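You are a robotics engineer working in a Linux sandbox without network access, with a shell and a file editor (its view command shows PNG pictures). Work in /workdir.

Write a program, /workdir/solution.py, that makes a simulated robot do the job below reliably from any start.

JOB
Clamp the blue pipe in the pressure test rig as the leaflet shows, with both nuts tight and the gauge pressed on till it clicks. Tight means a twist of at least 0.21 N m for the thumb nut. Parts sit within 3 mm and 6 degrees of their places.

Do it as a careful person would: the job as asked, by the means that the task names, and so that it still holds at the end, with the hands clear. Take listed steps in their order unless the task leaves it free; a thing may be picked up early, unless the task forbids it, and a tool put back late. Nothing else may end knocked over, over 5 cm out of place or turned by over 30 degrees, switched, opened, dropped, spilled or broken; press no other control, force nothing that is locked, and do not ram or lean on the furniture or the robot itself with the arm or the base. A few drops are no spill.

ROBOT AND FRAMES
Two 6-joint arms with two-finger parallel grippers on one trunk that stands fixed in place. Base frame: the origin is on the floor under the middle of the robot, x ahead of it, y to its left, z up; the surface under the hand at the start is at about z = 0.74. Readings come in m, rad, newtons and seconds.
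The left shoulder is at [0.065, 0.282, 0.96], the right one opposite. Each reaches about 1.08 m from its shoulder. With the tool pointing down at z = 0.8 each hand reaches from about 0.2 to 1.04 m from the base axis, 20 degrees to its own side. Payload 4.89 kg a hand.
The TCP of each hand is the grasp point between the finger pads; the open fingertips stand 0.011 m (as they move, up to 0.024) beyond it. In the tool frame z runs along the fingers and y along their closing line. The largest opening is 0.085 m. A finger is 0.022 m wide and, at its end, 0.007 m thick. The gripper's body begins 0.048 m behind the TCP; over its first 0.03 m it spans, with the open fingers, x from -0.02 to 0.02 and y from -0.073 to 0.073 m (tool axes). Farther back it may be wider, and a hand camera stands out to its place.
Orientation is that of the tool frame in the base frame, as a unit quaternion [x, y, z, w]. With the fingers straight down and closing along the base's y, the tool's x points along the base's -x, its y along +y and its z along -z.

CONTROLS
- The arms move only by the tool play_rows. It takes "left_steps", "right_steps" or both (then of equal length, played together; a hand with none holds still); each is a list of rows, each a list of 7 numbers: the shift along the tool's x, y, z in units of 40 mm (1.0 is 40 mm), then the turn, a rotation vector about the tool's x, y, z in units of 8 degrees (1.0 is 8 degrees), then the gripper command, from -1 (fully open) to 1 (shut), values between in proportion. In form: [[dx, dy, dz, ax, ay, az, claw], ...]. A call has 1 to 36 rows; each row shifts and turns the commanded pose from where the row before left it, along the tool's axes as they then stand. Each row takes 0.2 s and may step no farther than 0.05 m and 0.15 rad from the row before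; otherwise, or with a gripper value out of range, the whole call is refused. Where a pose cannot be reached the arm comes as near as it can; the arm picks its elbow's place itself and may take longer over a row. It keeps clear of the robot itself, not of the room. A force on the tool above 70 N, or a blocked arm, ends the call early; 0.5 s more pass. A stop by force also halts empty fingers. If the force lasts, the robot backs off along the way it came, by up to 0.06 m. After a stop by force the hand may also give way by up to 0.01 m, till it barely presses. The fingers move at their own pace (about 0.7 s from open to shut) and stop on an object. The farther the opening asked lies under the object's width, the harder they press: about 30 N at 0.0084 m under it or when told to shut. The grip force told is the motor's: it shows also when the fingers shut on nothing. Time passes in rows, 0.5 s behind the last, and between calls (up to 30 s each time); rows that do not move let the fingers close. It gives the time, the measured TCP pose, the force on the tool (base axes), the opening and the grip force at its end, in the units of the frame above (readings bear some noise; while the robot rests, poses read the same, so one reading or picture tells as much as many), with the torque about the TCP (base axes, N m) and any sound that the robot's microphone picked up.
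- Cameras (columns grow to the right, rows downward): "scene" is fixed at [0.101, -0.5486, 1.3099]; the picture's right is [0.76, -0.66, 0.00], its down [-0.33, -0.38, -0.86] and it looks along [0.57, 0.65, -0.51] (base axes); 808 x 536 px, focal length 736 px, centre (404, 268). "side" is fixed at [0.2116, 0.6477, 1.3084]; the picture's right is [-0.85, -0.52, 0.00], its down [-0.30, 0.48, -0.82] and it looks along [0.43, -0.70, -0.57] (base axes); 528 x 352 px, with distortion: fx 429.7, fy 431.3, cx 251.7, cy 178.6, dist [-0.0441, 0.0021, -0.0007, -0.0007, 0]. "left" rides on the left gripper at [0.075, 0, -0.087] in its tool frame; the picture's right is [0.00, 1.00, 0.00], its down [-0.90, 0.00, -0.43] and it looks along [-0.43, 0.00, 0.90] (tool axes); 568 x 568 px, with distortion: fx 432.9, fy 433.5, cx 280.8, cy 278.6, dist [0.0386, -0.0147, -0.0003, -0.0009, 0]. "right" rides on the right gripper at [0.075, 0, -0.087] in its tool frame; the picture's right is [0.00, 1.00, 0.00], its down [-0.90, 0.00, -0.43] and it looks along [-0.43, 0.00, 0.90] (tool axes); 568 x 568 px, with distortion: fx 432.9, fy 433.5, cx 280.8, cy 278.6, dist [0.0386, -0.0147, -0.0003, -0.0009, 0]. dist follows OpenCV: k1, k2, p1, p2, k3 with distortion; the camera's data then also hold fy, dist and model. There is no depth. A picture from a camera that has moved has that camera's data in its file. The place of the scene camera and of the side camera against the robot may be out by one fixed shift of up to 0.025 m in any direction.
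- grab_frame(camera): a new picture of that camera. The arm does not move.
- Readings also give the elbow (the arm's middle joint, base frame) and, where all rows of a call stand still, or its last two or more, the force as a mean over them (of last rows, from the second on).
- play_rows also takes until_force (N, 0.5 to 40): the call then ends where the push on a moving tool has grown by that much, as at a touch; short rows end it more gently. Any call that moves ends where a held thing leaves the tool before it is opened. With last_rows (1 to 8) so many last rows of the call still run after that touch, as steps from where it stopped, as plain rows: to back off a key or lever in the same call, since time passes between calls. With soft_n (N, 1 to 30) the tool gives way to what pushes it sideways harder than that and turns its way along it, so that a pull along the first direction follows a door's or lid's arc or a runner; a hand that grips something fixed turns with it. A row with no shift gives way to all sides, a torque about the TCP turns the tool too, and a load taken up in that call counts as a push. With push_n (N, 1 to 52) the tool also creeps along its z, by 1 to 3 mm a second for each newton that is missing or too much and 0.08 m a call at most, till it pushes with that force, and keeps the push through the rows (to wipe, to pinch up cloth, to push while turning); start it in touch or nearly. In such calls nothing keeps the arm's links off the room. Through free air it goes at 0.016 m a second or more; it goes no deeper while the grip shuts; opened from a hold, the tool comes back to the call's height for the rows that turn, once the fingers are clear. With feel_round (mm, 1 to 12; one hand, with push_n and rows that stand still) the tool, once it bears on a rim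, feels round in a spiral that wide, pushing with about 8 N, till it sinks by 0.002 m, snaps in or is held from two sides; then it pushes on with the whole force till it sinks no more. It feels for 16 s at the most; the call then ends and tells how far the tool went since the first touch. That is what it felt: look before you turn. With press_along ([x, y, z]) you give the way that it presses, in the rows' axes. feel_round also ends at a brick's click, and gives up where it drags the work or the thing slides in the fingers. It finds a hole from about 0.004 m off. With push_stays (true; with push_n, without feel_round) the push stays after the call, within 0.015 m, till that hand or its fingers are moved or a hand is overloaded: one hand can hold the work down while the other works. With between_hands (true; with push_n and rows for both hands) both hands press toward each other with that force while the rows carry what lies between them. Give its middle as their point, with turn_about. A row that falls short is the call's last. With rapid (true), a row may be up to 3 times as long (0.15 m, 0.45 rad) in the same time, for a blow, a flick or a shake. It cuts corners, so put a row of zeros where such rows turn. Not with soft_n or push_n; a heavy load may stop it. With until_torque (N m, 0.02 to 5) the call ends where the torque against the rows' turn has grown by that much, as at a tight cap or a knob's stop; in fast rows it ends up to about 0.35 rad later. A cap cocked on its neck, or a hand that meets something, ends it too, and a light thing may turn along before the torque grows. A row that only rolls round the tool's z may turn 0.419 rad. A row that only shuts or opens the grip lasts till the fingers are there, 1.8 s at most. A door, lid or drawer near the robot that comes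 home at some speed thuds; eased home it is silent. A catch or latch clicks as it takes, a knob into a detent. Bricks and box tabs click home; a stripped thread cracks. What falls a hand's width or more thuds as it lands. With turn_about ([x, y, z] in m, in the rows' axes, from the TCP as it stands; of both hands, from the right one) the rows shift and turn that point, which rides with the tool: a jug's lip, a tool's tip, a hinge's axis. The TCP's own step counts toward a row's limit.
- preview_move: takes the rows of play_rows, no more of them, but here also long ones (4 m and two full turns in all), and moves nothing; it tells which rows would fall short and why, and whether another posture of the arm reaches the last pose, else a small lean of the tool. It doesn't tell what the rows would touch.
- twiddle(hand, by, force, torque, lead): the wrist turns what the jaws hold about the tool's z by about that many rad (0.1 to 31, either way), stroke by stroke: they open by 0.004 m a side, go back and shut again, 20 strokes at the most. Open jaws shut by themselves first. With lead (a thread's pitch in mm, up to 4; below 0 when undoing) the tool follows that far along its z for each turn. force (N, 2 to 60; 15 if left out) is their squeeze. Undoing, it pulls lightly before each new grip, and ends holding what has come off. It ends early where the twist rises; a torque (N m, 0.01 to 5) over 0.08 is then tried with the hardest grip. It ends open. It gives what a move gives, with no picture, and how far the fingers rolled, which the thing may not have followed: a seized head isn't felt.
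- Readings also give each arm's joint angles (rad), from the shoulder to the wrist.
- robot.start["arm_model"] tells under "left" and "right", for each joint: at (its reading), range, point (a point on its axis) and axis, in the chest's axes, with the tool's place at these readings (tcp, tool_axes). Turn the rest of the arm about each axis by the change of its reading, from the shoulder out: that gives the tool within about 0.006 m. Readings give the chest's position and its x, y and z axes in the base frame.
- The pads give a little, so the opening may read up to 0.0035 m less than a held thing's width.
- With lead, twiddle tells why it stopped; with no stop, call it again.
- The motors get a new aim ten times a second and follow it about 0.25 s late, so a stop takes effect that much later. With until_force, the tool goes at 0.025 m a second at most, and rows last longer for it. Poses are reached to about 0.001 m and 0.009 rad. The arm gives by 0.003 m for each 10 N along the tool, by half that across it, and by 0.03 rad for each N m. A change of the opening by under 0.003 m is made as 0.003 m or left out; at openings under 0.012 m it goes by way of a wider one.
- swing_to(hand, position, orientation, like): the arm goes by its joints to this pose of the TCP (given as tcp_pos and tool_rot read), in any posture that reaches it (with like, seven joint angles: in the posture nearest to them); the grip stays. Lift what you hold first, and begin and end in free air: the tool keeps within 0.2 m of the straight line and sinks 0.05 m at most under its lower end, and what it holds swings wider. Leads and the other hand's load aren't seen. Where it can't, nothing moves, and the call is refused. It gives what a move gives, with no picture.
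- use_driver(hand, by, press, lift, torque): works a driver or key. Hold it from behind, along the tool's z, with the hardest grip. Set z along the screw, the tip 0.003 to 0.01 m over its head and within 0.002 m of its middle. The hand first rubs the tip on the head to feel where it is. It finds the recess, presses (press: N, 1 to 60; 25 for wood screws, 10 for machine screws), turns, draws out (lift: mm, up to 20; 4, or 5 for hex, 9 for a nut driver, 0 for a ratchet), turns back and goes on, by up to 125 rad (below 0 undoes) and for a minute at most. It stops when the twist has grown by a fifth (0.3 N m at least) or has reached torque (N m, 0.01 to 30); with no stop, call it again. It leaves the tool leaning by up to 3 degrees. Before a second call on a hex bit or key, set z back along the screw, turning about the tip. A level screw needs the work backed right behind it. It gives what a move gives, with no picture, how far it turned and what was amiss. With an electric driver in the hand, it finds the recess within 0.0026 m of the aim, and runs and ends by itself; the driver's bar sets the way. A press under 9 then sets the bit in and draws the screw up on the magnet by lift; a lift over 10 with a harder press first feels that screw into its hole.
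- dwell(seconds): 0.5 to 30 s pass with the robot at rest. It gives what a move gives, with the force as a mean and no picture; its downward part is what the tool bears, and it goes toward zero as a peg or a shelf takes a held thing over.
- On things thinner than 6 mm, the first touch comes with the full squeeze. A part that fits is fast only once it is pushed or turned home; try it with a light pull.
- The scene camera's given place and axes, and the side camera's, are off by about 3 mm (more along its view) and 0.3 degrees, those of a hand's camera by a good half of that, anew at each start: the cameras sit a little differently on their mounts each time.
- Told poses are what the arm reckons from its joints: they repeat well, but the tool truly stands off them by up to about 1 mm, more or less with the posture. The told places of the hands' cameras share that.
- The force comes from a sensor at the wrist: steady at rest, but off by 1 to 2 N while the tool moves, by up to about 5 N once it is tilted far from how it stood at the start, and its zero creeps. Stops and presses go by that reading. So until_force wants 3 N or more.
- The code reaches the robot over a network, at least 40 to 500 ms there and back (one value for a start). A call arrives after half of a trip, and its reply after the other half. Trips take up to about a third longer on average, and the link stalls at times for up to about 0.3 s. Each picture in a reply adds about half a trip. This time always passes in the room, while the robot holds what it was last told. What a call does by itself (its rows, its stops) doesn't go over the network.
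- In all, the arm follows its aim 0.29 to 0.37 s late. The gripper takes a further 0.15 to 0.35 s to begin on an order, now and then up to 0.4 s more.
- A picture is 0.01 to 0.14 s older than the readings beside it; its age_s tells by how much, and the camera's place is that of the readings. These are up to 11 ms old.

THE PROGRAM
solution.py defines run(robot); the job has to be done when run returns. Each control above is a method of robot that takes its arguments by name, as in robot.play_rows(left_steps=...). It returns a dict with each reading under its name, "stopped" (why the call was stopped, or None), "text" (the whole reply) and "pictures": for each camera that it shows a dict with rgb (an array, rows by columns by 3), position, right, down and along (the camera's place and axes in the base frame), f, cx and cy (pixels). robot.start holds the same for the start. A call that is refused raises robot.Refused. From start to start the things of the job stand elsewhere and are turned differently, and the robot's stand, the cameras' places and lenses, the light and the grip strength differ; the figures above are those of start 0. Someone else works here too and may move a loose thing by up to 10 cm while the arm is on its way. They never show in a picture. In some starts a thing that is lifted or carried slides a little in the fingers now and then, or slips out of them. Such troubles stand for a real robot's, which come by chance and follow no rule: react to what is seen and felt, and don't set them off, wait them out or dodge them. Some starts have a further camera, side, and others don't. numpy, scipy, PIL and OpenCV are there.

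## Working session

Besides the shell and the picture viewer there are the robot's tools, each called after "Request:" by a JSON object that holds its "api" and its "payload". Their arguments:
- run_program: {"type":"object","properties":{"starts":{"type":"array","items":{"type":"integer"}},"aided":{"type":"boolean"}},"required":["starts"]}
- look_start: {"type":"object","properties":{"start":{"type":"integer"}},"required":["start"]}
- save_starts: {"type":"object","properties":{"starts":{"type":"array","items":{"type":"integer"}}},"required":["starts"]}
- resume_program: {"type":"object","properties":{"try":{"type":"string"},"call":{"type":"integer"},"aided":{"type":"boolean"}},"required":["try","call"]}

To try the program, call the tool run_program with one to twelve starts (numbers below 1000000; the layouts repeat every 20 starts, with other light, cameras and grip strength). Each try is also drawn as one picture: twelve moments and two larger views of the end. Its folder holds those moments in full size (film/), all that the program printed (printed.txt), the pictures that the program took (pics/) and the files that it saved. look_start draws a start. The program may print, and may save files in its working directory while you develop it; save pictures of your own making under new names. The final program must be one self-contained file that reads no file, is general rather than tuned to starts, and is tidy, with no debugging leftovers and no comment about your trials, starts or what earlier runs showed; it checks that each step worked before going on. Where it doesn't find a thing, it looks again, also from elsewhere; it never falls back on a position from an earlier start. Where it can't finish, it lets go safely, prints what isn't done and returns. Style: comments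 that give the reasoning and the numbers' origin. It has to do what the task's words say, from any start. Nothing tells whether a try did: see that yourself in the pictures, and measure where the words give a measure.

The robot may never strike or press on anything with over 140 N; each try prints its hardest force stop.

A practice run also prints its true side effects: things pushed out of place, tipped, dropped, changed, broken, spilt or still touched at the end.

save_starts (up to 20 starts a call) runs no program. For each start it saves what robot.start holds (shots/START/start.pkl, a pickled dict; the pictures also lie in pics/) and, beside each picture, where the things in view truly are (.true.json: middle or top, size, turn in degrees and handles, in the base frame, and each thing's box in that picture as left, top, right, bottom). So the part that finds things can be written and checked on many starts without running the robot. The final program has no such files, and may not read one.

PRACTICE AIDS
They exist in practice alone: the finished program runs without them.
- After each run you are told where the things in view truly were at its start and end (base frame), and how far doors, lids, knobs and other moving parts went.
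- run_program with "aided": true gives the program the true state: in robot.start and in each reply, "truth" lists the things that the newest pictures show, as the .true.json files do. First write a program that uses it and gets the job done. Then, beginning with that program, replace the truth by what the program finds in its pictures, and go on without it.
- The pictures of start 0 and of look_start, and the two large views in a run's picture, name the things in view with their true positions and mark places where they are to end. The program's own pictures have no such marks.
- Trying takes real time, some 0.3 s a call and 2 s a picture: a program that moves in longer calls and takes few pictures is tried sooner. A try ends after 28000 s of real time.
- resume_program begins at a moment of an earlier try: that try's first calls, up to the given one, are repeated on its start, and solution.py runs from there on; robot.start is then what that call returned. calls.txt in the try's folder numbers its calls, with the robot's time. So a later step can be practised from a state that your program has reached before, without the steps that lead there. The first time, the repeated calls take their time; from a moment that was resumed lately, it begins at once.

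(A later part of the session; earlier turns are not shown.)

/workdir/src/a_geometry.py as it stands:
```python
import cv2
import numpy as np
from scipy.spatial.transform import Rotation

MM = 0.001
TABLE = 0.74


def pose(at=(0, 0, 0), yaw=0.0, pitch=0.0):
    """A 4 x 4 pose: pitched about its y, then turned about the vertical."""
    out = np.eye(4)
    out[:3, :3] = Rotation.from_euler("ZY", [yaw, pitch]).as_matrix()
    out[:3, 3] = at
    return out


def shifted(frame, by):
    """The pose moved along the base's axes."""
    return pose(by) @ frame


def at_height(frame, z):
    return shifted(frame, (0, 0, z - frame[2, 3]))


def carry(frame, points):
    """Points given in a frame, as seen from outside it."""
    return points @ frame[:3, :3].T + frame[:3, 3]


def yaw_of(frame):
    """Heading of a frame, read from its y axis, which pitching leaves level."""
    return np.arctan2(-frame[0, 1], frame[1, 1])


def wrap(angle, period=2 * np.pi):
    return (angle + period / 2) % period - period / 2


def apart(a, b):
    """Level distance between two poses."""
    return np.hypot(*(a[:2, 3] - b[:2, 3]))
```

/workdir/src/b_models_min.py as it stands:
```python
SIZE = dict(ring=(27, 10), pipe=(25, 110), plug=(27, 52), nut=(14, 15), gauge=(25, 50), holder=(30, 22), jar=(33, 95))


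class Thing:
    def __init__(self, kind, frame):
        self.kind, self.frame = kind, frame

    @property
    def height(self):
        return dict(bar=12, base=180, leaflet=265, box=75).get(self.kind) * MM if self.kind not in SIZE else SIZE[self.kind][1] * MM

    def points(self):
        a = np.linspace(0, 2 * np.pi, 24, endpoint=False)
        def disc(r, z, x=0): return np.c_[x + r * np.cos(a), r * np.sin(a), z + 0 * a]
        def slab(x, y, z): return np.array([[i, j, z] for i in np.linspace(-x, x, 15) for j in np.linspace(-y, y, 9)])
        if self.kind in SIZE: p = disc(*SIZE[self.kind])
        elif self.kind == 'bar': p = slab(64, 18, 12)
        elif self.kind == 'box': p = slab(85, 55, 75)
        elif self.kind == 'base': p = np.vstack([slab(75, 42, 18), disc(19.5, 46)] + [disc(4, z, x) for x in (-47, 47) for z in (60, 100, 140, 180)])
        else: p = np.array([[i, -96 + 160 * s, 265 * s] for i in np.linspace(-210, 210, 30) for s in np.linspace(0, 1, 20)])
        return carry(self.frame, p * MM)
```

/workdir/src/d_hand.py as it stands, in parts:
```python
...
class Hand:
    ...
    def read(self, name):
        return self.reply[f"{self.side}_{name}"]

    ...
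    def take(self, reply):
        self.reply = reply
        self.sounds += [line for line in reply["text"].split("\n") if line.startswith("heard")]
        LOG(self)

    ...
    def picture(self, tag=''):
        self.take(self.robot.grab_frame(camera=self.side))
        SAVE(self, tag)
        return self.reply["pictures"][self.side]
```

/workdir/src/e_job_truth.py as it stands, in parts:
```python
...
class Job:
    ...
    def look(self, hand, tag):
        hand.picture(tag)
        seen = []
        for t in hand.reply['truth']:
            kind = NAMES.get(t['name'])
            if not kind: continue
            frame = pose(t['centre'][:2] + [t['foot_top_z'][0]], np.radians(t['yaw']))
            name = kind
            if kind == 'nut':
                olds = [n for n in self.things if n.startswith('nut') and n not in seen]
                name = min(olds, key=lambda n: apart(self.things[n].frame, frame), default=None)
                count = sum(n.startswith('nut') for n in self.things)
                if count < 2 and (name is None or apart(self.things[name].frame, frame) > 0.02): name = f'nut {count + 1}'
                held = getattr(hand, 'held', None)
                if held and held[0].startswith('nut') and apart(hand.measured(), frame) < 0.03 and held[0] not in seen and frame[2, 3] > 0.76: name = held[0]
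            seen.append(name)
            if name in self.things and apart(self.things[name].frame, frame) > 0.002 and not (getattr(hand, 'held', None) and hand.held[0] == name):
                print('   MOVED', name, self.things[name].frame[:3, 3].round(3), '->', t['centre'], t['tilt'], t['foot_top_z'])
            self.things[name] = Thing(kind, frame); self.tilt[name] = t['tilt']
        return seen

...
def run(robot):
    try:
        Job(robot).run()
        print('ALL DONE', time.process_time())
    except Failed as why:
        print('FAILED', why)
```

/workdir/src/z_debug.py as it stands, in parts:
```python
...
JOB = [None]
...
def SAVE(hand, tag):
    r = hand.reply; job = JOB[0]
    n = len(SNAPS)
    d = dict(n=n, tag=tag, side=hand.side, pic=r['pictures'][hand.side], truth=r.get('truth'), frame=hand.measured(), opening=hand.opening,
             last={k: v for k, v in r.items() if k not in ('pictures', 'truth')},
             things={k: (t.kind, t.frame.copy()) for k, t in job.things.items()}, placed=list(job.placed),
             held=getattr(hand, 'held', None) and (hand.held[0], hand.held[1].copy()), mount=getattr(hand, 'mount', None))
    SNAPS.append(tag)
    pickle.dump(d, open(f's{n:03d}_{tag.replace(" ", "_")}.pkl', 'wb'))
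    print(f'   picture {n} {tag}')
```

Request:
{"api": "run_program", "payload": {"starts": [0,1,2,3,4,5,6,7,8,9,10,11], "aided": true}}

```text
start 0: the program crashed; ended at 5 s after 3 calls; force stops 0; side effects: none; picture: runs/013_start0/film.png
truly, at the start (base frame, m): pipe test base middle [0.544, 0.098, 0.83], turned 160.0 degrees; seal ring middle [0.486, 0.263, 0.745], turned 151.0 degrees; water pipe middle [0.695, 0.104, 0.795], turned -138.0 degrees; end plug middle [0.688, 0.241, 0.766], turned -34.0 degrees; clamp bar middle [0.721, -0.089, 0.746], turned 105.0 degrees; thumb nut middle [0.417, -0.093, 0.747], turned 143.0 degrees; thumb nut middle [0.638, -0.109, 0.747], turned 129.0 degrees; pressure gauge middle [0.768, -0.223, 0.765], turned 143.0 degrees; gauge holder middle [0.66, -0.26, 0.751], turned -90.0 degrees; pellet jar middle [0.95, 0.45, 0.787], turned -89.0 degrees; leaflet middle [0.914, 0.06, 0.873], turned -91.0 degrees; retain box middle [0.93, 0.61, 0.777], turned -96.0 degrees
truly, at the end (base frame, m): pipe test base middle [0.544, 0.098, 0.83], turned 160.0 degrees; seal ring middle [0.486, 0.263, 0.745], turned 151.0 degrees; water pipe middle [0.695, 0.104, 0.795], turned -138.0 degrees; end plug middle [0.688, 0.241, 0.766], turned -34.0 degrees; clamp bar middle [0.721, -0.089, 0.746], turned 105.0 degrees; thumb nut middle [0.417, -0.093, 0.747], turned 143.0 degrees; thumb nut middle [0.638, -0.109, 0.747], turned 129.0 degrees; pressure gauge middle [0.768, -0.223, 0.765], turned 143.0 degrees
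         2.5 r move<travel<park [ 0.4494 -0.5195  1.0796] yaw -0 tilt 0.1 F [-0.2, 0.2, 0.1] Tz -0.01 w 0.0852 0.1
         5.1 l move<travel<survey [0.3803 0.2205 1.0999] yaw -0 tilt 0.2 F [-0.3, 0.2, 0.1] Tz 0.01 w 0.0852 0.1
Traceback (most recent call last):
  File "solution.py", line 468, in run
    Job(robot).run()
    ~~~~~~~~~~~~~~^^
  File "solution.py", line 448, in run
    self.survey()
    ~~~~~~~~~~~^^
  File "solution.py", line 288, in survey
    self.look(hand, 'survey')
    ~~~~~~~~~^^^^^^^^^^^^^^^^
  File "solution.py", line 247, in look
    hand.picture(tag)
    ~~~~~~~~~~~~^^^^^
  File "solution.py", line 219, in picture
    SAVE(self, tag)
    ~~~~^^^^^^^^^^^
  File "solution.py", line 490, in SAVE
    d = dict(n=n, tag=tag, side=hand.side, pic=r['pictures'][hand.side], truth=r.get('truth'), frame=hand.measured(), opening=hand.opening,
                                                                                                     ~~~~~~~~~~~~~^^
  File "solution.py", line 111, in measured
    frame = pose(self.read("tcp_pos"))
                 ~~~~~~~~~^^^^^^^^^^^
  File "solution.py", line 108, in read
    return self.reply[f"{self.side}_{name}"]
           ~~~~~~~~~~^^^^^^^^^^^^^^^^^^^^^^^
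KeyError: 'left_tcp_pos'

start 1: the program crashed; ended at 4 s after 3 calls; force stops 0; side effects: none; picture: runs/013_start1/film.png
truly, at the start (base frame, m): pipe test base middle [0.667, 0.104, 0.83], turned -163.0 degrees; seal ring middle [0.918, 0.224, 0.745], turned -131.0 degrees; water pipe middle [0.646, -0.111, 0.795], turned -4.0 degrees; end plug middle [0.856, 0.027, 0.766], turned 98.0 degrees; clamp bar middle [0.767, -0.101, 0.746], turned 103.0 degrees; thumb nut middle [0.839, -0.155, 0.747], turned 160.0 degrees; thumb nut middle [0.909, -0.07, 0.747], turned -72.0 degrees; pressure gauge middle [0.718, -0.236, 0.765], turned -157.0 degrees; gauge holder middle [0.86, -0.36, 0.751], turned -90.0 degrees
truly, at the end (base frame, m): pipe test base middle [0.667, 0.104, 0.83], turned -163.0 degrees; seal ring middle [0.918, 0.224, 0.745], turned -131.0 degrees; water pipe middle [0.646, -0.111, 0.795], turned -4.0 degrees; end plug middle [0.856, 0.027, 0.766], turned 98.0 degrees; clamp bar middle [0.767, -0.101, 0.746], turned 103.0 degrees; thumb nut middle [0.839, -0.155, 0.747], turned 160.0 degrees; thumb nut middle [0.909, -0.07, 0.747], turned -72.0 degrees; pressure gauge middle [0.718, -0.236, 0.765], turned -157.0 degrees
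         2.2 r move<travel<park [ 0.4501 -0.5196  1.0798] yaw 0 tilt 0.3 F [-0.2, 0.2, 0.4] Tz 0.0 w 0.0852 0.0
         4.2 l move<travel<survey [0.3802 0.2203 1.0999] yaw 0 tilt 0.2 F [0.5, -0.1, 0.0] Tz 0.0 w 0.0852 0.1
Traceback (most recent call last):
  File "solution.py", line 468, in run
    Job(robot).run()
    ~~~~~~~~~~~~~~^^
  File "solution.py", line 448, in run
    self.survey()
    ~~~~~~~~~~~^^
  File "solution.py", line 288, in survey
    self.look(hand, 'survey')
    ~~~~~~~~~^^^^^^^^^^^^^^^^
  File "solution.py", line 247, in look
    hand.picture(tag)
    ~~~~~~~~~~~~^^^^^
  File "solution.py", line 219, in picture
    SAVE(self, tag)
    ~~~~^^^^^^^^^^^
  File "solution.py", line 490, in SAVE
    d = dict(n=n, tag=tag, side=hand.side, pic=r['pictures'][hand.side], truth=r.get('truth'), frame=hand.measured(), opening=hand.opening,
                                                                                                     ~~~~~~~~~~~~~^^
  File "solution.py", line 111, in measured
    frame = pose(self.read("tcp_pos"))
                 ~~~~~~~~~^^^^^^^^^^^
  File "solution.py", line 108, in read
    return self.reply[f"{self.side}_{name}"]
           ~~~~~~~~~~^^^^^^^^^^^^^^^^^^^^^^^
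KeyError: 'left_tcp_pos'

start 2: the program crashed; ended at 4 s after 3 calls; force stops 0; side effects: none; picture: runs/013_start2/film.png
truly, at the start (base frame, m): pipe test base middle [0.356, -0.051, 0.83], turned -111.0 degrees; seal ring middle [0.459, 0.386, 0.745], turned -108.0 degrees; water pipe middle [0.525, 0.291, 0.795], turned 38.0 degrees; end plug middle [0.585, 0.094, 0.766], turned -134.0 degrees; clamp bar middle [0.695, -0.11, 0.746], turned 110.0 degrees; thumb nut middle [0.586, 0.166, 0.747], turned -105.0 degrees; thumb nut middle [0.589, -0.279, 0.747], turned 28.0 degrees; pressure gauge middle [0.555, -0.028, 0.765], turned 82.0 degrees; gauge holder middle [0.61, -0.21, 0.751], turned -90.0 degrees; leaflet middle [0.835, 0.197, 0.873], turned -85.0 degrees
truly, at the end (base frame, m): pipe test base middle [0.356, -0.051, 0.83], turned -111.0 degrees; seal ring middle [0.459, 0.386, 0.745], turned -108.0 degrees; water pipe middle [0.525, 0.291, 0.795], turned 38.0 degrees; end plug middle [0.585, 0.094, 0.766], turned -134.0 degrees; clamp bar middle [0.695, -0.11, 0.746], turned 110.0 degrees; thumb nut middle [0.586, 0.166, 0.747], turned -105.0 degrees; thumb nut middle [0.589, -0.279, 0.747], turned 28.0 degrees; pressure gauge middle [0.555, -0.028, 0.765], turned 82.0 degrees
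         2.2 r move<travel<park [ 0.4499 -0.5202  1.0797] yaw 0 tilt 0.3 F [-0.3, 0.8, -0.4] Tz 0.0 w 0.0852 0.0
         4.2 l move<travel<survey [0.38   0.2198 1.0993] yaw 0 tilt 0.3 F [-0.1, 0.4, -0.6] Tz 0.0 w 0.0852 0.1
Traceback (most recent call last):
  File "solution.py", line 468, in run
    Job(robot).run()
    ~~~~~~~~~~~~~~^^
  File "solution.py", line 448, in run
    self.survey()
    ~~~~~~~~~~~^^
  File "solution.py", line 288, in survey
    self.look(hand, 'survey')
    ~~~~~~~~~^^^^^^^^^^^^^^^^
  File "solution.py", line 247, in look
    hand.picture(tag)
    ~~~~~~~~~~~~^^^^^
  File "solution.py", line 219, in picture
    SAVE(self, tag)
    ~~~~^^^^^^^^^^^
  File "solution.py", line 490, in SAVE
    d = dict(n=n, tag=tag, side=hand.side, pic=r['pictures'][hand.side], truth=r.get('truth'), frame=hand.measured(), opening=hand.opening,
                                                                                                     ~~~~~~~~~~~~~^^
  File "solution.py", line 111, in measured
    frame = pose(self.read("tcp_pos"))
                 ~~~~~~~~~^^^^^^^^^^^
  File "solution.py", line 108, in read
    return self.reply[f"{self.side}_{name}"]
           ~~~~~~~~~~^^^^^^^^^^^^^^^^^^^^^^^
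KeyError: 'left_tcp_pos'

start 3: the program crashed; ended at 4 s after 3 calls; force stops 0; side effects: none; picture: runs/013_start3/film.png
truly, at the start (base frame, m): pipe test base middle [0.627, -0.067, 0.83], turned -155.0 degrees; seal ring middle [0.714, 0.205, 0.745], turned -12.0 degrees; water pipe middle [0.514, 0.137, 0.795], turned 59.0 degrees; end plug middle [0.712, 0.356, 0.766], turned 28.0 degrees; clamp bar middle [0.419, -0.077, 0.746], turned 56.0 degrees; thumb nut middle [0.731, -0.268, 0.747], turned -147.0 degrees; thumb nut middle [0.617, -0.375, 0.747], turned 110.0 degrees; pressure gauge middle [0.637, -0.189, 0.765], turned 1.0 degrees; gauge holder middle [0.66, -0.31, 0.751], turned -90.0 degrees; leaflet middle [0.876, 0.051, 0.873], turned -94.0 degrees
truly, at the end (base frame, m): pipe test base middle [0.627, -0.067, 0.83], turned -155.0 degrees; seal ring middle [0.714, 0.205, 0.745], turned -12.0 degrees; water pipe middle [0.514, 0.137, 0.795], turned 59.0 degrees; end plug middle [0.712, 0.356, 0.766], turned 28.0 degrees; clamp bar middle [0.419, -0.077, 0.746], turned 56.0 degrees; thumb nut middle [0.731, -0.268, 0.747], turned -147.0 degrees; thumb nut middle [0.617, -0.375, 0.747], turned 110.0 degrees; pressure gauge middle [0.637, -0.189, 0.765], turned 1.0 degrees; gauge holder middle [0.66, -0.31, 0.751], turned -90.0 degrees
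         1.8 r move<travel<park [ 0.4494 -0.5195  1.08  ] yaw 0 tilt 0.3 F [-0.1, 0.6, 0.0] Tz -0.01 w 0.0851 0.0
         3.7 l move<travel<survey [0.3804 0.22   1.0999] yaw 0 tilt 0.1 F [0.5, -0.1, 0.4] Tz -0.01 w 0.0851 0.0
Traceback (most recent call last):
  File "solution.py", line 468, in run
    Job(robot).run()
    ~~~~~~~~~~~~~~^^
  File "solution.py", line 448, in run
    self.survey()
    ~~~~~~~~~~~^^
  File "solution.py", line 288, in survey
    self.look(hand, 'survey')
    ~~~~~~~~~^^^^^^^^^^^^^^^^
  File "solution.py", line 247, in look
    hand.picture(tag)
    ~~~~~~~~~~~~^^^^^
  File "solution.py", line 219, in picture
    SAVE(self, tag)
    ~~~~^^^^^^^^^^^
  File "solution.py", line 490, in SAVE
    d = dict(n=n, tag=tag, side=hand.side, pic=r['pictures'][hand.side], truth=r.get('truth'), frame=hand.measured(), opening=hand.opening,
                                                                                                     ~~~~~~~~~~~~~^^
  File "solution.py", line 111, in measured
    frame = pose(self.read("tcp_pos"))
                 ~~~~~~~~~^^^^^^^^^^^
  File "solution.py", line 108, in read
    return self.reply[f"{self.side}_{name}"]
           ~~~~~~~~~~^^^^^^^^^^^^^^^^^^^^^^^
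KeyError: 'left_tcp_pos'

start 4: the program crashed; ended at 5 s after 3 calls; force stops 0; side effects: none; picture: runs/013_start4/film.png
truly, at the start (base frame, m): pipe test base middle [0.631, 0.023, 0.83], turned 103.0 degrees; seal ring middle [0.661, 0.34, 0.745], turned -122.0 degrees; water pipe middle [0.605, 0.226, 0.795], turned 76.0 degrees; end plug middle [0.427, 0.235, 0.766], turned -83.0 degrees; clamp bar middle [0.52, -0.321, 0.746], turned 139.0 degrees; thumb nut middle [0.545, -0.097, 0.747], turned 66.0 degrees; thumb nut middle [0.764, -0.408, 0.747], turned -67.0 degrees; pressure gauge middle [0.668, -0.179, 0.765], turned -18.0 degrees; gauge holder middle [0.66, -0.31, 0.751], turned -90.0 degrees
truly, at the end (base frame, m): pipe test base middle [0.631, 0.023, 0.83], turned 103.0 degrees; seal ring middle [0.661, 0.34, 0.745], turned -122.0 degrees; water pipe middle [0.605, 0.226, 0.795], turned 76.0 degrees; end plug middle [0.427, 0.235, 0.766], turned -83.0 degrees; clamp bar middle [0.52, -0.321, 0.746], turned 139.0 degrees; thumb nut middle [0.545, -0.097, 0.747], turned 66.0 degrees; thumb nut middle [0.764, -0.408, 0.747], turned -67.0 degrees; pressure gauge middle [0.668, -0.179, 0.765], turned -18.0 degrees; gauge holder middle [0.66, -0.31, 0.751], turned -90.0 degrees
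         1.9 r move<travel<park [ 0.4498 -0.5194  1.0803] yaw 0 tilt 0.3 F [0.6, -0.4, -1.2] Tz -0.01 w 0.0851 0.0
         3.8 l move<travel<survey [0.38   0.2199 1.1001] yaw -0 tilt 0.3 F [0.2, 0.3, -0.3] Tz 0.0 w 0.0851 0.1
Traceback (most recent call last):
  File "solution.py", line 468, in run
    Job(robot).run()
    ~~~~~~~~~~~~~~^^
  File "solution.py", line 448, in run
    self.survey()
    ~~~~~~~~~~~^^
  File "solution.py", line 288, in survey
    self.look(hand, 'survey')
    ~~~~~~~~~^^^^^^^^^^^^^^^^
  File "solution.py", line 247, in look
    hand.picture(tag)
    ~~~~~~~~~~~~^^^^^
  File "solution.py", line 219, in picture
    SAVE(self, tag)
    ~~~~^^^^^^^^^^^
  File "solution.py", line 490, in SAVE
    d = dict(n=n, tag=tag, side=hand.side, pic=r['pictures'][hand.side], truth=r.get('truth'), frame=hand.measured(), opening=hand.opening,
                                                                                                     ~~~~~~~~~~~~~^^
  File "solution.py", line 111, in measured
    frame = pose(self.read("tcp_pos"))
                 ~~~~~~~~~^^^^^^^^^^^
  File "solution.py", line 108, in read
    return self.reply[f"{self.side}_{name}"]
           ~~~~~~~~~~^^^^^^^^^^^^^^^^^^^^^^^
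KeyError: 'left_tcp_pos'

start 5: the program crashed; ended at 5 s after 3 calls; force stops 0; side effects: none; picture: runs/013_start5/film.png
truly, at the start (base frame, m): pipe test base middle [0.488, 0.1, 0.83], turned -76.0 degrees; seal ring middle [0.456, 0.297, 0.745], turned 6.0 degrees; water pipe middle [0.657, 0.257, 0.795], turned 153.0 degrees; end plug middle [0.712, 0.415, 0.766], turned -78.0 degrees; clamp bar middle [0.467, -0.033, 0.746], turned -10.0 degrees; thumb nut middle [0.594, 0.0, 0.747], turned 60.0 degrees; thumb nut middle [0.674, 0.016, 0.747], turned -171.0 degrees; pressure gauge middle [0.498, -0.187, 0.765], turned 145.0 degrees; gauge holder middle [0.61, -0.26, 0.751], turned -90.0 degrees; leaflet middle [0.841, 0.054, 0.873], turned -94.0 degrees
truly, at the end (base frame, m): pipe test base middle [0.488, 0.1, 0.83], turned -76.0 degrees; seal ring middle [0.456, 0.297, 0.745], turned 6.0 degrees; water pipe middle [0.657, 0.257, 0.795], turned 153.0 degrees; end plug middle [0.712, 0.415, 0.766], turned -78.0 degrees; clamp bar middle [0.467, -0.033, 0.746], turned -10.0 degrees; thumb nut middle [0.594, 0.0, 0.747], turned 60.0 degrees; thumb nut middle [0.674, 0.016, 0.747], turned -171.0 degrees; pressure gauge middle [0.498, -0.187, 0.765], turned 145.0 degrees
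         3.0 r move<travel<park [ 0.4499 -0.5193  1.0804] yaw 0 tilt 0.4 F [-0.5, -0.2, -0.2] Tz -0.01 w 0.0853 0.1
         4.9 l move<travel<survey [0.3795 0.2198 1.1003] yaw -0 tilt 0.1 F [-0.1, 0.3, 0.6] Tz -0.01 w 0.0853 0.0
Traceback (most recent call last):
  File "solution.py", line 468, in run
    Job(robot).run()
    ~~~~~~~~~~~~~~^^
  File "solution.py", line 448, in run
    self.survey()
    ~~~~~~~~~~~^^
  File "solution.py", line 288, in survey
    self.look(hand, 'survey')
    ~~~~~~~~~^^^^^^^^^^^^^^^^
  File "solution.py", line 247, in look
    hand.picture(tag)
    ~~~~~~~~~~~~^^^^^
  File "solution.py", line 219, in picture
    SAVE(self, tag)
    ~~~~^^^^^^^^^^^
  File "solution.py", line 490, in SAVE
    d = dict(n=n, tag=tag, side=hand.side, pic=r['pictures'][hand.side], truth=r.get('truth'), frame=hand.measured(), opening=hand.opening,
                                                                                                     ~~~~~~~~~~~~~^^
  File "solution.py", line 111, in measured
    frame = pose(self.read("tcp_pos"))
                 ~~~~~~~~~^^^^^^^^^^^
  File "solution.py", line 108, in read
    return self.reply[f"{self.side}_{name}"]
           ~~~~~~~~~~^^^^^^^^^^^^^^^^^^^^^^^
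KeyError: 'left_tcp_pos'

start 6: the program crashed; ended at 5 s after 3 calls; force stops 0; side effects: none; picture: runs/013_start6/film.png
truly, at the start (base frame, m): pipe test base middle [0.492, -0.36, 0.83], turned 104.0 degrees; seal ring middle [0.609, 0.182, 0.745], turned 48.0 degrees; water pipe middle [0.585, 0.075, 0.795], turned -95.0 degrees; end plug middle [0.712, 0.098, 0.766], turned 87.0 degrees; clamp bar middle [0.689, -0.195, 0.746], turned -91.0 degrees; thumb nut middle [0.741, -0.093, 0.747], turned 172.0 degrees; thumb nut middle [0.772, -0.159, 0.747], turned -93.0 degrees; pressure gauge middle [0.571, -0.18, 0.765], turned -111.0 degrees; gauge holder middle [0.71, -0.36, 0.751], turned -90.0 degrees; leaflet middle [0.947, -0.052, 0.873], turned -88.0 degrees
truly, at the end (base frame, m): pipe test base middle [0.492, -0.36, 0.83], turned 104.0 degrees; seal ring middle [0.609, 0.182, 0.745], turned 48.0 degrees; water pipe middle [0.585, 0.075, 0.795], turned -95.0 degrees; end plug middle [0.712, 0.098, 0.766], turned 87.0 degrees; clamp bar middle [0.689, -0.195, 0.746], turned -91.0 degrees; thumb nut middle [0.741, -0.093, 0.747], turned 172.0 degrees; thumb nut middle [0.772, -0.159, 0.747], turned -93.0 degrees; pressure gauge middle [0.571, -0.18, 0.765], turned -111.0 degrees
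         1.8 r move<travel<park [ 0.4494 -0.5199  1.0791] yaw -0 tilt 0.2 F [0.4, -0.3, -0.5] Tz -0.03 w 0.0852 0.1
         4.4 l move<travel<survey [0.3799 0.219  1.0996] yaw -0 tilt 0.3 F [0.0, -0.2, -0.2] Tz -0.01 w 0.0852 0.1
Traceback (most recent call last):
  File "solution.py", line 468, in run
    Job(robot).run()
    ~~~~~~~~~~~~~~^^
  File "solution.py", line 448, in run
    self.survey()
    ~~~~~~~~~~~^^
  File "solution.py", line 288, in survey
    self.look(hand, 'survey')
    ~~~~~~~~~^^^^^^^^^^^^^^^^
  File "solution.py", line 247, in look
    hand.picture(tag)
    ~~~~~~~~~~~~^^^^^
  File "solution.py", line 219, in picture
    SAVE(self, tag)
    ~~~~^^^^^^^^^^^
  File "solution.py", line 490, in SAVE
    d = dict(n=n, tag=tag, side=hand.side, pic=r['pictures'][hand.side], truth=r.get('truth'), frame=hand.measured(), opening=hand.opening,
                                                                                                     ~~~~~~~~~~~~~^^
  File "solution.py", line 111, in measured
    frame = pose(self.read("tcp_pos"))
                 ~~~~~~~~~^^^^^^^^^^^
  File "solution.py", line 108, in read
    return self.reply[f"{self.side}_{name}"]
           ~~~~~~~~~~^^^^^^^^^^^^^^^^^^^^^^^
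KeyError: 'left_tcp_pos'

start 7: the program crashed; ended at 5 s after 3 calls; force stops 0; side effects: none; picture: runs/013_start7/film.png
truly, at the start (base frame, m): pipe test base middle [0.401, 0.049, 0.83], turned -164.0 degrees; seal ring middle [0.524, 0.269, 0.745], turned -50.0 degrees; water pipe middle [0.614, 0.201, 0.795], turned -74.0 degrees; end plug middle [0.569, 0.018, 0.766], turned 112.0 degrees; clamp bar middle [0.549, -0.134, 0.746], turned -63.0 degrees; thumb nut middle [0.523, 0.168, 0.747], turned 16.0 degrees; thumb nut middle [0.6, 0.126, 0.747], turned 62.0 degrees; pressure gauge middle [0.354, -0.071, 0.765], turned 124.0 degrees; gauge holder middle [0.61, -0.26, 0.751], turned -90.0 degrees; pellet jar middle [0.9, 0.45, 0.787], turned -89.0 degrees; leaflet middle [0.849, -0.013, 0.873], turned -87.0 degrees
truly, at the end (base frame, m): pipe test base middle [0.401, 0.049, 0.83], turned -164.0 degrees; seal ring middle [0.524, 0.269, 0.745], turned -50.0 degrees; water pipe middle [0.614, 0.201, 0.795], turned -74.0 degrees; end plug middle [0.569, 0.018, 0.766], turned 112.0 degrees; clamp bar middle [0.549, -0.134, 0.746], turned -63.0 degrees; thumb nut middle [0.523, 0.168, 0.747], turned 16.0 degrees; thumb nut middle [0.6, 0.126, 0.747], turned 62.0 degrees; pressure gauge middle [0.354, -0.071, 0.765], turned 124.0 degrees
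         2.8 r move<travel<park [ 0.4493 -0.52    1.0804] yaw 0 tilt 0.3 F [0.0, 0.6, 0.3] Tz 0.01 w 0.0852 0.0
         5.0 l move<travel<survey [0.3798 0.2206 1.0999] yaw -0 tilt 0.2 F [-0.3, 0.1, 0.1] Tz -0.01 w 0.0852 0.0
Traceback (most recent call last):
  File "solution.py", line 468, in run
    Job(robot).run()
    ~~~~~~~~~~~~~~^^
  File "solution.py", line 448, in run
    self.survey()
    ~~~~~~~~~~~^^
  File "solution.py", line 288, in survey
    self.look(hand, 'survey')
    ~~~~~~~~~^^^^^^^^^^^^^^^^
  File "solution.py", line 247, in look
    hand.picture(tag)
    ~~~~~~~~~~~~^^^^^
  File "solution.py", line 219, in picture
    SAVE(self, tag)
    ~~~~^^^^^^^^^^^
  File "solution.py", line 490, in SAVE
    d = dict(n=n, tag=tag, side=hand.side, pic=r['pictures'][hand.side], truth=r.get('truth'), frame=hand.measured(), opening=hand.opening,
                                                                                                     ~~~~~~~~~~~~~^^
  File "solution.py", line 111, in measured
    frame = pose(self.read("tcp_pos"))
                 ~~~~~~~~~^^^^^^^^^^^
  File "solution.py", line 108, in read
    return self.reply[f"{self.side}_{name}"]
           ~~~~~~~~~~^^^^^^^^^^^^^^^^^^^^^^^
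KeyError: 'left_tcp_pos'

start 8: the program crashed; ended at 4 s after 3 calls; force stops 0; side effects: none; picture: runs/013_start8/film.png
truly, at the start (base frame, m): pipe test base middle [0.683, 0.124, 0.83], turned -99.0 degrees; seal ring middle [0.634, 0.259, 0.745], turned -152.0 degrees; water pipe middle [0.443, -0.009, 0.795], turned -99.0 degrees; end plug middle [0.575, 0.116, 0.766], turned -82.0 degrees; clamp bar middle [0.542, -0.017, 0.746], turned 102.0 degrees; thumb nut middle [0.436, -0.091, 0.747], turned 53.0 degrees; thumb nut middle [0.607, -0.168, 0.747], turned -120.0 degrees; pressure gauge middle [0.743, -0.193, 0.765], turned -144.0 degrees; gauge holder middle [0.66, -0.26, 0.751], turned -90.0 degrees; leaflet middle [0.9, 0.101, 0.873], turned -88.0 degrees
truly, at the end (base frame, m): pipe test base middle [0.683, 0.124, 0.83], turned -99.0 degrees; seal ring middle [0.634, 0.259, 0.745], turned -152.0 degrees; water pipe middle [0.443, -0.009, 0.795], turned -99.0 degrees; end plug middle [0.575, 0.116, 0.766], turned -82.0 degrees; clamp bar middle [0.542, -0.017, 0.746], turned 102.0 degrees; thumb nut middle [0.436, -0.091, 0.747], turned 53.0 degrees; thumb nut middle [0.607, -0.168, 0.747], turned -120.0 degrees; pressure gauge middle [0.743, -0.193, 0.765], turned -144.0 degrees
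         2.4 r move<travel<park [ 0.4497 -0.5192  1.0801] yaw 0 tilt 0.3 F [0.0, -0.3, 0.0] Tz -0.01 w 0.0853 0.1
         4.2 l move<travel<survey [0.3799 0.2202 1.0997] yaw -0 tilt 0.3 F [0.3, 0.1, 0.3] Tz 0.01 w 0.0853 0.1
Traceback (most recent call last):
  File "solution.py", line 468, in run
    Job(robot).run()
    ~~~~~~~~~~~~~~^^
  File "solution.py", line 448, in run
    self.survey()
    ~~~~~~~~~~~^^
  File "solution.py", line 288, in survey
    self.look(hand, 'survey')
    ~~~~~~~~~^^^^^^^^^^^^^^^^
  File "solution.py", line 247, in look
    hand.picture(tag)
    ~~~~~~~~~~~~^^^^^
  File "solution.py", line 219, in picture
    SAVE(self, tag)
    ~~~~^^^^^^^^^^^
  File "solution.py", line 490, in SAVE
    d = dict(n=n, tag=tag, side=hand.side, pic=r['pictures'][hand.side], truth=r.get('truth'), frame=hand.measured(), opening=hand.opening,
                                                                                                     ~~~~~~~~~~~~~^^
  File "solution.py", line 111, in measured
    frame = pose(self.read("tcp_pos"))
                 ~~~~~~~~~^^^^^^^^^^^
  File "solution.py", line 108, in read
    return self.reply[f"{self.side}_{name}"]
           ~~~~~~~~~~^^^^^^^^^^^^^^^^^^^^^^^
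KeyError: 'left_tcp_pos'

start 9: the program crashed; ended at 4 s after 3 calls; force stops 0; side effects: none; picture: runs/013_start9/film.png
truly, at the start (base frame, m): pipe test base middle [0.461, -0.138, 0.83], turned 125.0 degrees; seal ring middle [0.522, 0.07, 0.745], turned -95.0 degrees; water pipe middle [0.662, 0.2, 0.795], turned -121.0 degrees; end plug middle [0.609, -0.057, 0.766], turned -23.0 degrees; clamp bar middle [0.595, -0.239, 0.746], turned -82.0 degrees; thumb nut middle [0.44, -0.379, 0.747], turned -179.0 degrees; thumb nut middle [0.58, -0.126, 0.747], turned 179.0 degrees; pressure gauge middle [0.71, -0.45, 0.765], turned 63.0 degrees; gauge holder middle [0.61, -0.41, 0.751], turned -90.0 degrees; leaflet middle [0.834, -0.123, 0.873], turned -82.0 degrees
truly, at the end (base frame, m): pipe test base middle [0.461, -0.138, 0.83], turned 125.0 degrees; seal ring middle [0.522, 0.07, 0.745], turned -95.0 degrees; water pipe middle [0.662, 0.2, 0.795], turned -121.0 degrees; end plug middle [0.609, -0.057, 0.766], turned -23.0 degrees; clamp bar middle [0.595, -0.239, 0.746], turned -82.0 degrees; thumb nut middle [0.44, -0.379, 0.747], turned -179.0 degrees; thumb nut middle [0.58, -0.126, 0.747], turned 179.0 degrees; pressure gauge middle [0.71, -0.45, 0.765], turned 63.0 degrees; gauge holder middle [0.61, -0.41, 0.751], turned -90.0 degrees
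         1.8 r move<travel<park [ 0.4497 -0.5202  1.0797] yaw 0 tilt 0.3 F [0.2, 0.2, 0.5] Tz 0.0 w 0.0852 0.2
         3.8 l move<travel<survey [0.3802 0.2199 1.1   ] yaw 0 tilt 0.3 F [0.1, -0.1, -0.4] Tz -0.01 w 0.0852 0.1
Traceback (most recent call last):
  File "solution.py", line 468, in run
    Job(robot).run()
    ~~~~~~~~~~~~~~^^
  File "solution.py", line 448, in run
    self.survey()
    ~~~~~~~~~~~^^
  File "solution.py", line 288, in survey
    self.look(hand, 'survey')
    ~~~~~~~~~^^^^^^^^^^^^^^^^
  File "solution.py", line 247, in look
    hand.picture(tag)
    ~~~~~~~~~~~~^^^^^
  File "solution.py", line 219, in picture
    SAVE(self, tag)
    ~~~~^^^^^^^^^^^
  File "solution.py", line 490, in SAVE
    d = dict(n=n, tag=tag, side=hand.side, pic=r['pictures'][hand.side], truth=r.get('truth'), frame=hand.measured(), opening=hand.opening,
                                                                                                     ~~~~~~~~~~~~~^^
  File "solution.py", line 111, in measured
    frame = pose(self.read("tcp_pos"))
                 ~~~~~~~~~^^^^^^^^^^^
  File "solution.py", line 108, in read
    return self.reply[f"{self.side}_{name}"]
           ~~~~~~~~~~^^^^^^^^^^^^^^^^^^^^^^^
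KeyError: 'left_tcp_pos'

start 10: the program crashed; ended at 6 s after 3 calls; force stops 0; side effects: none; picture: runs/013_start10/film.png
truly, at the start (base frame, m): pipe test base middle [0.512, 0.074, 0.83], turned 163.0 degrees; seal ring middle [0.461, 0.183, 0.745], turned 82.0 degrees; water pipe middle [0.311, 0.071, 0.795], turned 36.0 degrees; end plug middle [0.597, 0.323, 0.766], turned 36.0 degrees; clamp bar middle [0.572, -0.113, 0.746], turned -125.0 degrees; thumb nut middle [0.463, -0.226, 0.747], turned 79.0 degrees; thumb nut middle [0.471, -0.368, 0.747], turned 121.0 degrees; pressure gauge middle [0.421, -0.074, 0.765], turned -121.0 degrees; gauge holder middle [0.61, -0.31, 0.751], turned -90.0 degrees; leaflet middle [0.843, 0.029, 0.873], turned -88.0 degrees; pellet jar middle [0.9, 0.4, 0.787], turned -89.0 degrees
truly, at the end (base frame, m): pipe test base middle [0.512, 0.074, 0.83], turned 163.0 degrees; seal ring middle [0.461, 0.183, 0.745], turned 82.0 degrees; water pipe middle [0.311, 0.071, 0.795], turned 36.0 degrees; end plug middle [0.597, 0.323, 0.766], turned 36.0 degrees; clamp bar middle [0.572, -0.113, 0.746], turned -125.0 degrees; thumb nut middle [0.463, -0.226, 0.747], turned 79.0 degrees; thumb nut middle [0.471, -0.368, 0.747], turned 121.0 degrees; pressure gauge middle [0.421, -0.074, 0.765], turned -121.0 degrees; gauge holder middle [0.61, -0.31, 0.751], turned -90.0 degrees
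         2.2 r move<travel<park [ 0.4494 -0.5207  1.0803] yaw -0 tilt 0.1 F [-0.1, 0.5, -0.2] Tz -0.02 w 0.0853 0.1
         4.9 l move<travel<survey [0.38   0.2201 1.0996] yaw -0 tilt 0.1 F [0.2, 0.3, -0.1] Tz 0.0 w 0.0853 0.0
Traceback (most recent call last):
  File "solution.py", line 468, in run
    Job(robot).run()
    ~~~~~~~~~~~~~~^^
  File "solution.py", line 448, in run
    self.survey()
    ~~~~~~~~~~~^^
  File "solution.py", line 288, in survey
    self.look(hand, 'survey')
    ~~~~~~~~~^^^^^^^^^^^^^^^^
  File "solution.py", line 247, in look
    hand.picture(tag)
    ~~~~~~~~~~~~^^^^^
  File "solution.py", line 219, in picture
    SAVE(self, tag)
    ~~~~^^^^^^^^^^^
  File "solution.py", line 490, in SAVE
    d = dict(n=n, tag=tag, side=hand.side, pic=r['pictures'][hand.side], truth=r.get('truth'), frame=hand.measured(), opening=hand.opening,
                                                                                                     ~~~~~~~~~~~~~^^
  File "solution.py", line 111, in measured
    frame = pose(self.read("tcp_pos"))
                 ~~~~~~~~~^^^^^^^^^^^
  File "solution.py", line 108, in read
    return self.reply[f"{self.side}_{name}"]
           ~~~~~~~~~~^^^^^^^^^^^^^^^^^^^^^^^
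KeyError: 'left_tcp_pos'

start 11: the program crashed; ended at 6 s after 3 calls; force stops 0; side effects: none; picture: runs/013_start11/film.png
truly, at the start (base frame, m): pipe test base middle [0.465, -0.028, 0.83], turned 55.0 degrees; seal ring middle [0.652, -0.073, 0.745], turned -136.0 degrees; water pipe middle [0.742, 0.256, 0.795], turned -110.0 degrees; end plug middle [0.563, 0.126, 0.766], turned 42.0 degrees; clamp bar middle [0.397, -0.212, 0.746], turned 105.0 degrees; thumb nut middle [0.494, -0.254, 0.747], turned -40.0 degrees; thumb nut middle [0.727, -0.018, 0.747], turned 25.0 degrees; pressure gauge middle [0.609, -0.243, 0.765], turned 113.0 degrees; gauge holder middle [0.66, -0.36, 0.751], turned -90.0 degrees; leaflet middle [0.896, -0.006, 0.873], turned -89.0 degrees
truly, at the end (base frame, m): pipe test base middle [0.465, -0.028, 0.83], turned 55.0 degrees; seal ring middle [0.652, -0.073, 0.745], turned -136.0 degrees; water pipe middle [0.742, 0.256, 0.795], turned -110.0 degrees; end plug middle [0.563, 0.126, 0.766], turned 42.0 degrees; clamp bar middle [0.397, -0.212, 0.746], turned 105.0 degrees; thumb nut middle [0.494, -0.254, 0.747], turned -40.0 degrees; thumb nut middle [0.727, -0.018, 0.747], turned 25.0 degrees; pressure gauge middle [0.609, -0.243, 0.765], turned 113.0 degrees; gauge holder middle [0.66, -0.36, 0.751], turned -90.0 degrees
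         2.8 r move<travel<park [ 0.4498 -0.5194  1.0804] yaw 0 tilt 0.3 F [-0.6, 1.0, -0.2] Tz -0.02 w 0.0852 0.0
         4.8 l move<travel<survey [0.3793 0.2198 1.1   ] yaw -0 tilt 0.3 F [0.3, -0.8, 0.3] Tz 0.0 w 0.0852 0.1
Traceback (most recent call last):
  File "solution.py", line 468, in run
    Job(robot).run()
    ~~~~~~~~~~~~~~^^
  File "solution.py", line 448, in run
    self.survey()
    ~~~~~~~~~~~^^
  File "solution.py", line 288, in survey
    self.look(hand, 'survey')
    ~~~~~~~~~^^^^^^^^^^^^^^^^
  File "solution.py", line 247, in look
    hand.picture(tag)
    ~~~~~~~~~~~~^^^^^
  File "solution.py", line 219, in picture
    SAVE(self, tag)
    ~~~~^^^^^^^^^^^
  File "solution.py", line 490, in SAVE
    d = dict(n=n, tag=tag, side=hand.side, pic=r['pictures'][hand.side], truth=r.get('truth'), frame=hand.measured(), opening=hand.opening,
                                                                                                     ~~~~~~~~~~~~~^^
  File "solution.py", line 111, in measured
    frame = pose(self.read("tcp_pos"))
                 ~~~~~~~~~^^^^^^^^^^^
  File "solution.py", line 108, in read
    return self.reply[f"{self.side}_{name}"]
           ~~~~~~~~~~^^^^^^^^^^^^^^^^^^^^^^^
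KeyError: 'left_tcp_pos'
```

```bash
cd /workdir/src && python3 - <<'E'
import re
s=open('d_hand.py').read()
s=s.replace('''        self.take(self.robot.grab_frame(camera=self.side))
        SAVE(self, tag)
        return self.reply["pictures"][self.side]''','''        self.shot = self.robot.grab_frame(camera=self.side)
        SAVE(self, tag)
        return self.shot["pictures"][self.side]''')
open('d_hand.py','w').write(s)
s=open('e_job_truth.py').read()
s=s.replace("hand.reply['truth']","hand.shot['truth']").replace("print('ALL DONE'","SAY('ALL DONE'").replace("print('FAILED'","SAY('FAILED'")
open('e_job_truth.py','w').write(s)
s=open('z_debug.py').read()
s=s.replace("r = hand.reply; job = JOB[0]","r = hand.shot; job = JOB[0]").replace("last={k: v for k, v in r.items()","last={k: v for k, v in hand.reply.items()")
s+='''
import builtins
_LOGF = []
def print(*a):
    if not _LOGF: _LOGF.append(open('log.txt', 'w'))
    builtins.print(*a, file=_LOGF[0], flush=True)
def SAY(*a):
    print(*a); builtins.print(*a)
'''
open('z_debug.py','w').write(s)
E
cat a_geometry.py b_models_min.py d_hand.py e_job_truth.py z_debug.py > ../solution.py; cd ..; python3 -c "import solution"
```

```text
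(no output)
```

Request:
{"api": "run_program", "payload": {"starts": [0], "aided": true}}

```text
start 0: the program ran to its end; ended at 112 s after 85 calls; force stops 0; side effects: none; picture: runs/014_start0/film.png
truly, at the start (base frame, m): pipe test base middle [0.544, 0.098, 0.83], turned 160.0 degrees; seal ring middle [0.486, 0.263, 0.745], turned 151.0 degrees; water pipe middle [0.695, 0.104, 0.795], turned -138.0 degrees; end plug middle [0.688, 0.241, 0.766], turned -34.0 degrees; clamp bar middle [0.721, -0.089, 0.746], turned 105.0 degrees; thumb nut middle [0.417, -0.093, 0.747], turned 143.0 degrees; thumb nut middle [0.638, -0.109, 0.747], turned 129.0 degrees; pressure gauge middle [0.768, -0.223, 0.765], turned 143.0 degrees; gauge holder middle [0.66, -0.26, 0.751], turned -90.0 degrees; pellet jar middle [0.95, 0.45, 0.787], turned -89.0 degrees; leaflet middle [0.914, 0.06, 0.873], turned -91.0 degrees; retain box middle [0.93, 0.61, 0.777], turned -96.0 degrees
truly, at the end (base frame, m): pipe test base middle [0.544, 0.098, 0.83], turned 160.0 degrees; seal ring middle [0.478, 0.301, 0.745], turned -142.0 degrees; water pipe middle [0.695, 0.104, 0.795], turned -138.0 degrees; end plug middle [0.688, 0.241, 0.766], turned -34.0 degrees; clamp bar middle [0.721, -0.089, 0.746], turned 105.0 degrees; thumb nut middle [0.417, -0.093, 0.747], turned 143.0 degrees; thumb nut middle [0.638, -0.109, 0.747], turned 129.0 degrees; pressure gauge middle [0.768, -0.223, 0.765], turned 143.0 degrees
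FAILED ring lies at 180
```

```bash
cd /workdir; grep -n "" runs/014_start0/log.txt | sed -n 24,75p | cut -c1-200
```

```text
24:        37.6 l move<travel<pick [0.486  0.2636 0.9796] yaw -3 tilt 0.2 F [0.0, -0.3, 0.2] Tz 0.01 w 0.0852 0.0
25:        39.0 l grip<pick<run [0.4859 0.2635 0.9796] yaw -3 tilt 0.2 F [0.0, -0.2, 0.2] Tz 0.01 w 0.0752 0.0
26:   picture 9 high ring
27:        41.0 l move<pick<run [0.4858 0.2636 0.7987] yaw -3 tilt 0.1 F [0.5, 0.5, 0.4] Tz 0.02 w 0.0752 0.0
28:   picture 10 low ring
29:        42.2 l move<settle<pick [0.4859 0.2639 0.7871] yaw -3 tilt 0.2 F [-0.2, 0.8, 0.9] Tz 0.01 w 0.0752 0.1
30:        43.3 l move<settle<pick [0.4861 0.2623 0.7867] yaw -3 tilt 0.2 F [-0.4, 0.9, 1.4] Tz 0.02 w 0.0752 0.1
31:        44.3 l move<settle<pick [0.4867 0.2632 0.7867] yaw -3 tilt 0.4 F [0.5, 1.1, 0.3] Tz 0.04 w 0.0752 0.0
32:        45.3 l move<settle<pick [0.4852 0.2632 0.7867] yaw -3 tilt 0.2 F [0.2, 1.4, 0.6] Tz 0.01 w 0.0752 0.1
33:        47.1 l move<pick<run [0.4852 0.2631 0.7647] yaw -3 tilt 0.2 F [-0.1, 0.6, 0.8] Tz 0.0 w 0.0752 0.1
34:   picture 11 round ring
35:        48.8 l grip<pick<run [0.4852 0.2631 0.765 ] yaw -3 tilt 0.2 F [-0.3, 0.9, 2.2] Tz -0.01 w 0.048 0.7
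36:   picture 12 shut ring
37:        51.5 l move<put_on<run [0.4848 0.2631 0.9647] yaw -3 tilt 0.2 F [0.4, 0.3, 0.0] Tz -0.03 w 0.0472 0.1
38:   picture 13 lifted ring
39:   HELD ring lifted change [  -0.7  -10.7 -200.2] tilt 0 w 0.0472
40:   DROPPED ring
41:        53.1 l grip<run<run [0.4849 0.2631 0.9645] yaw -3 tilt 0.2 F [0.5, 0.2, 0.1] Tz -0.01 w 0.0852 0.1
42:        54.5 l move<travel<run [0.4849 0.2633 1.0802] yaw -3 tilt 0.3 F [0.2, 1.0, 0.7] Tz -0.01 w 0.0852 0.0
43:   picture 14 lost
44:        56.1 l move<travel<survey [0.3785 0.2202 1.1002] yaw -0 tilt 0.4 F [0.6, 0.7, 0.2] Tz 0.0 w 0.0852 0.0
45:   picture 15 survey
46:        58.2 l move<travel<survey [0.5589 0.2196 1.1001] yaw -0 tilt 0.1 F [-0.6, 0.6, 0.5] Tz 0.01 w 0.0852 0.1
47:   picture 16 survey
48:        60.2 l move<travel<survey [0.718  0.2197 1.0603] yaw -0 tilt 0.1 F [-0.7, 1.3, 0.3] Tz 0.01 w 0.0852 0.1
49:   picture 17 survey
50:        63.4 l move<travel<park [0.4493 0.5199 1.0797] yaw -0 tilt 0.5 F [0.5, 0.8, 0.1] Tz 0.02 w 0.0852 0.1
51:        65.9 r move<travel<survey [ 0.3801 -0.2204  1.0997] yaw -0 tilt 0.4 F [-0.1, -0.2, 0.7] Tz -0.02 w 0.0852 0.1
52:   picture 18 survey
53:        67.9 r move<travel<survey [ 0.561  -0.2203  1.1001] yaw -0 tilt 0.2 F [0.3, 0.0, 0.4] Tz -0.01 w 0.0852 0.1
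54:   picture 19 survey
55:        70.0 r move<travel<survey [ 0.7209 -0.221   1.0592] yaw -0 tilt 0.2 F [-0.1, -0.1, 0.6] Tz -0.01 w 0.0852 0.0
56:   picture 20 survey
57:STEP ring left
58:        73.2 r move<travel<park [ 0.4506 -0.5207  1.0788] yaw -0 tilt 0.1 F [0.2, 0.0, 0.2] Tz -0.01 w 0.0852 0.1
59:  grasp ring left 0.02
60:        75.9 l move<travel<pick [0.4833 0.2525 0.9801] yaw -5 tilt 0.3 F [-0.1, 1.8, 0.7] Tz 0.03 w 0.0852 0.0
61:        77.3 l grip<pick<run [0.4833 0.2525 0.9801] yaw -5 tilt 0.3 F [-0.1, 1.4, 0.3] Tz 0.03 w 0.0752 0.0
62:   picture 21 high ring
63:        79.4 l move<pick<run [0.484  0.2518 0.7991] yaw -5 tilt 0.2 F [-0.1, 0.6, 0.3] Tz 0.02 w 0.0752 0.1
64:   picture 22 low ring
65:        80.6 l move<settle<pick [0.4838 0.2519 0.787 ] yaw -5 tilt 0.2 F [0.0, 0.9, 0.2] Tz 0.02 w 0.0752 0.0
66:        81.6 l move<settle<pick [0.4839 0.2518 0.7871] yaw -4 tilt 0.3 F [0.0, 0.5, 0.2] Tz 0.03 w 0.0752 0.0
67:        82.6 l move<settle<pick [0.4844 0.2524 0.7869] yaw -5 tilt 0.2 F [0.1, -0.3, 0.3] Tz 0.02 w 0.0752 0.1
68:        83.7 l move<settle<pick [0.4836 0.2519 0.787 ] yaw -4 tilt 0.4 F [0.1, 0.7, -0.2] Tz 0.02 w 0.0752 0.1
69:        85.5 l move<pick<run [0.4832 0.2524 0.7642] yaw -5 tilt 0.4 F [0.3, 0.3, 0.4] Tz 0.0 w 0.0752 0.0
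70:   picture 23 round ring
71:        87.3 l grip<pick<run [0.4832 0.2524 0.7644] yaw -5 tilt 0.4 F [0.2, 1.2, 1.1] Tz 0.0 w 0.0476 0.8
72:   picture 24 shut ring
73:        89.9 l move<put_on<run [0.4826 0.2515 0.9646] yaw -4 tilt 0.4 F [-0.1, 0.9, 0.3] Tz -0.01 w 0.0472 0.0 heard: thud
74:   picture 25 lifted ring
75:   HELD ring lifted change [  -9.7   48.  -200.3] tilt 180 w 0.0472
```

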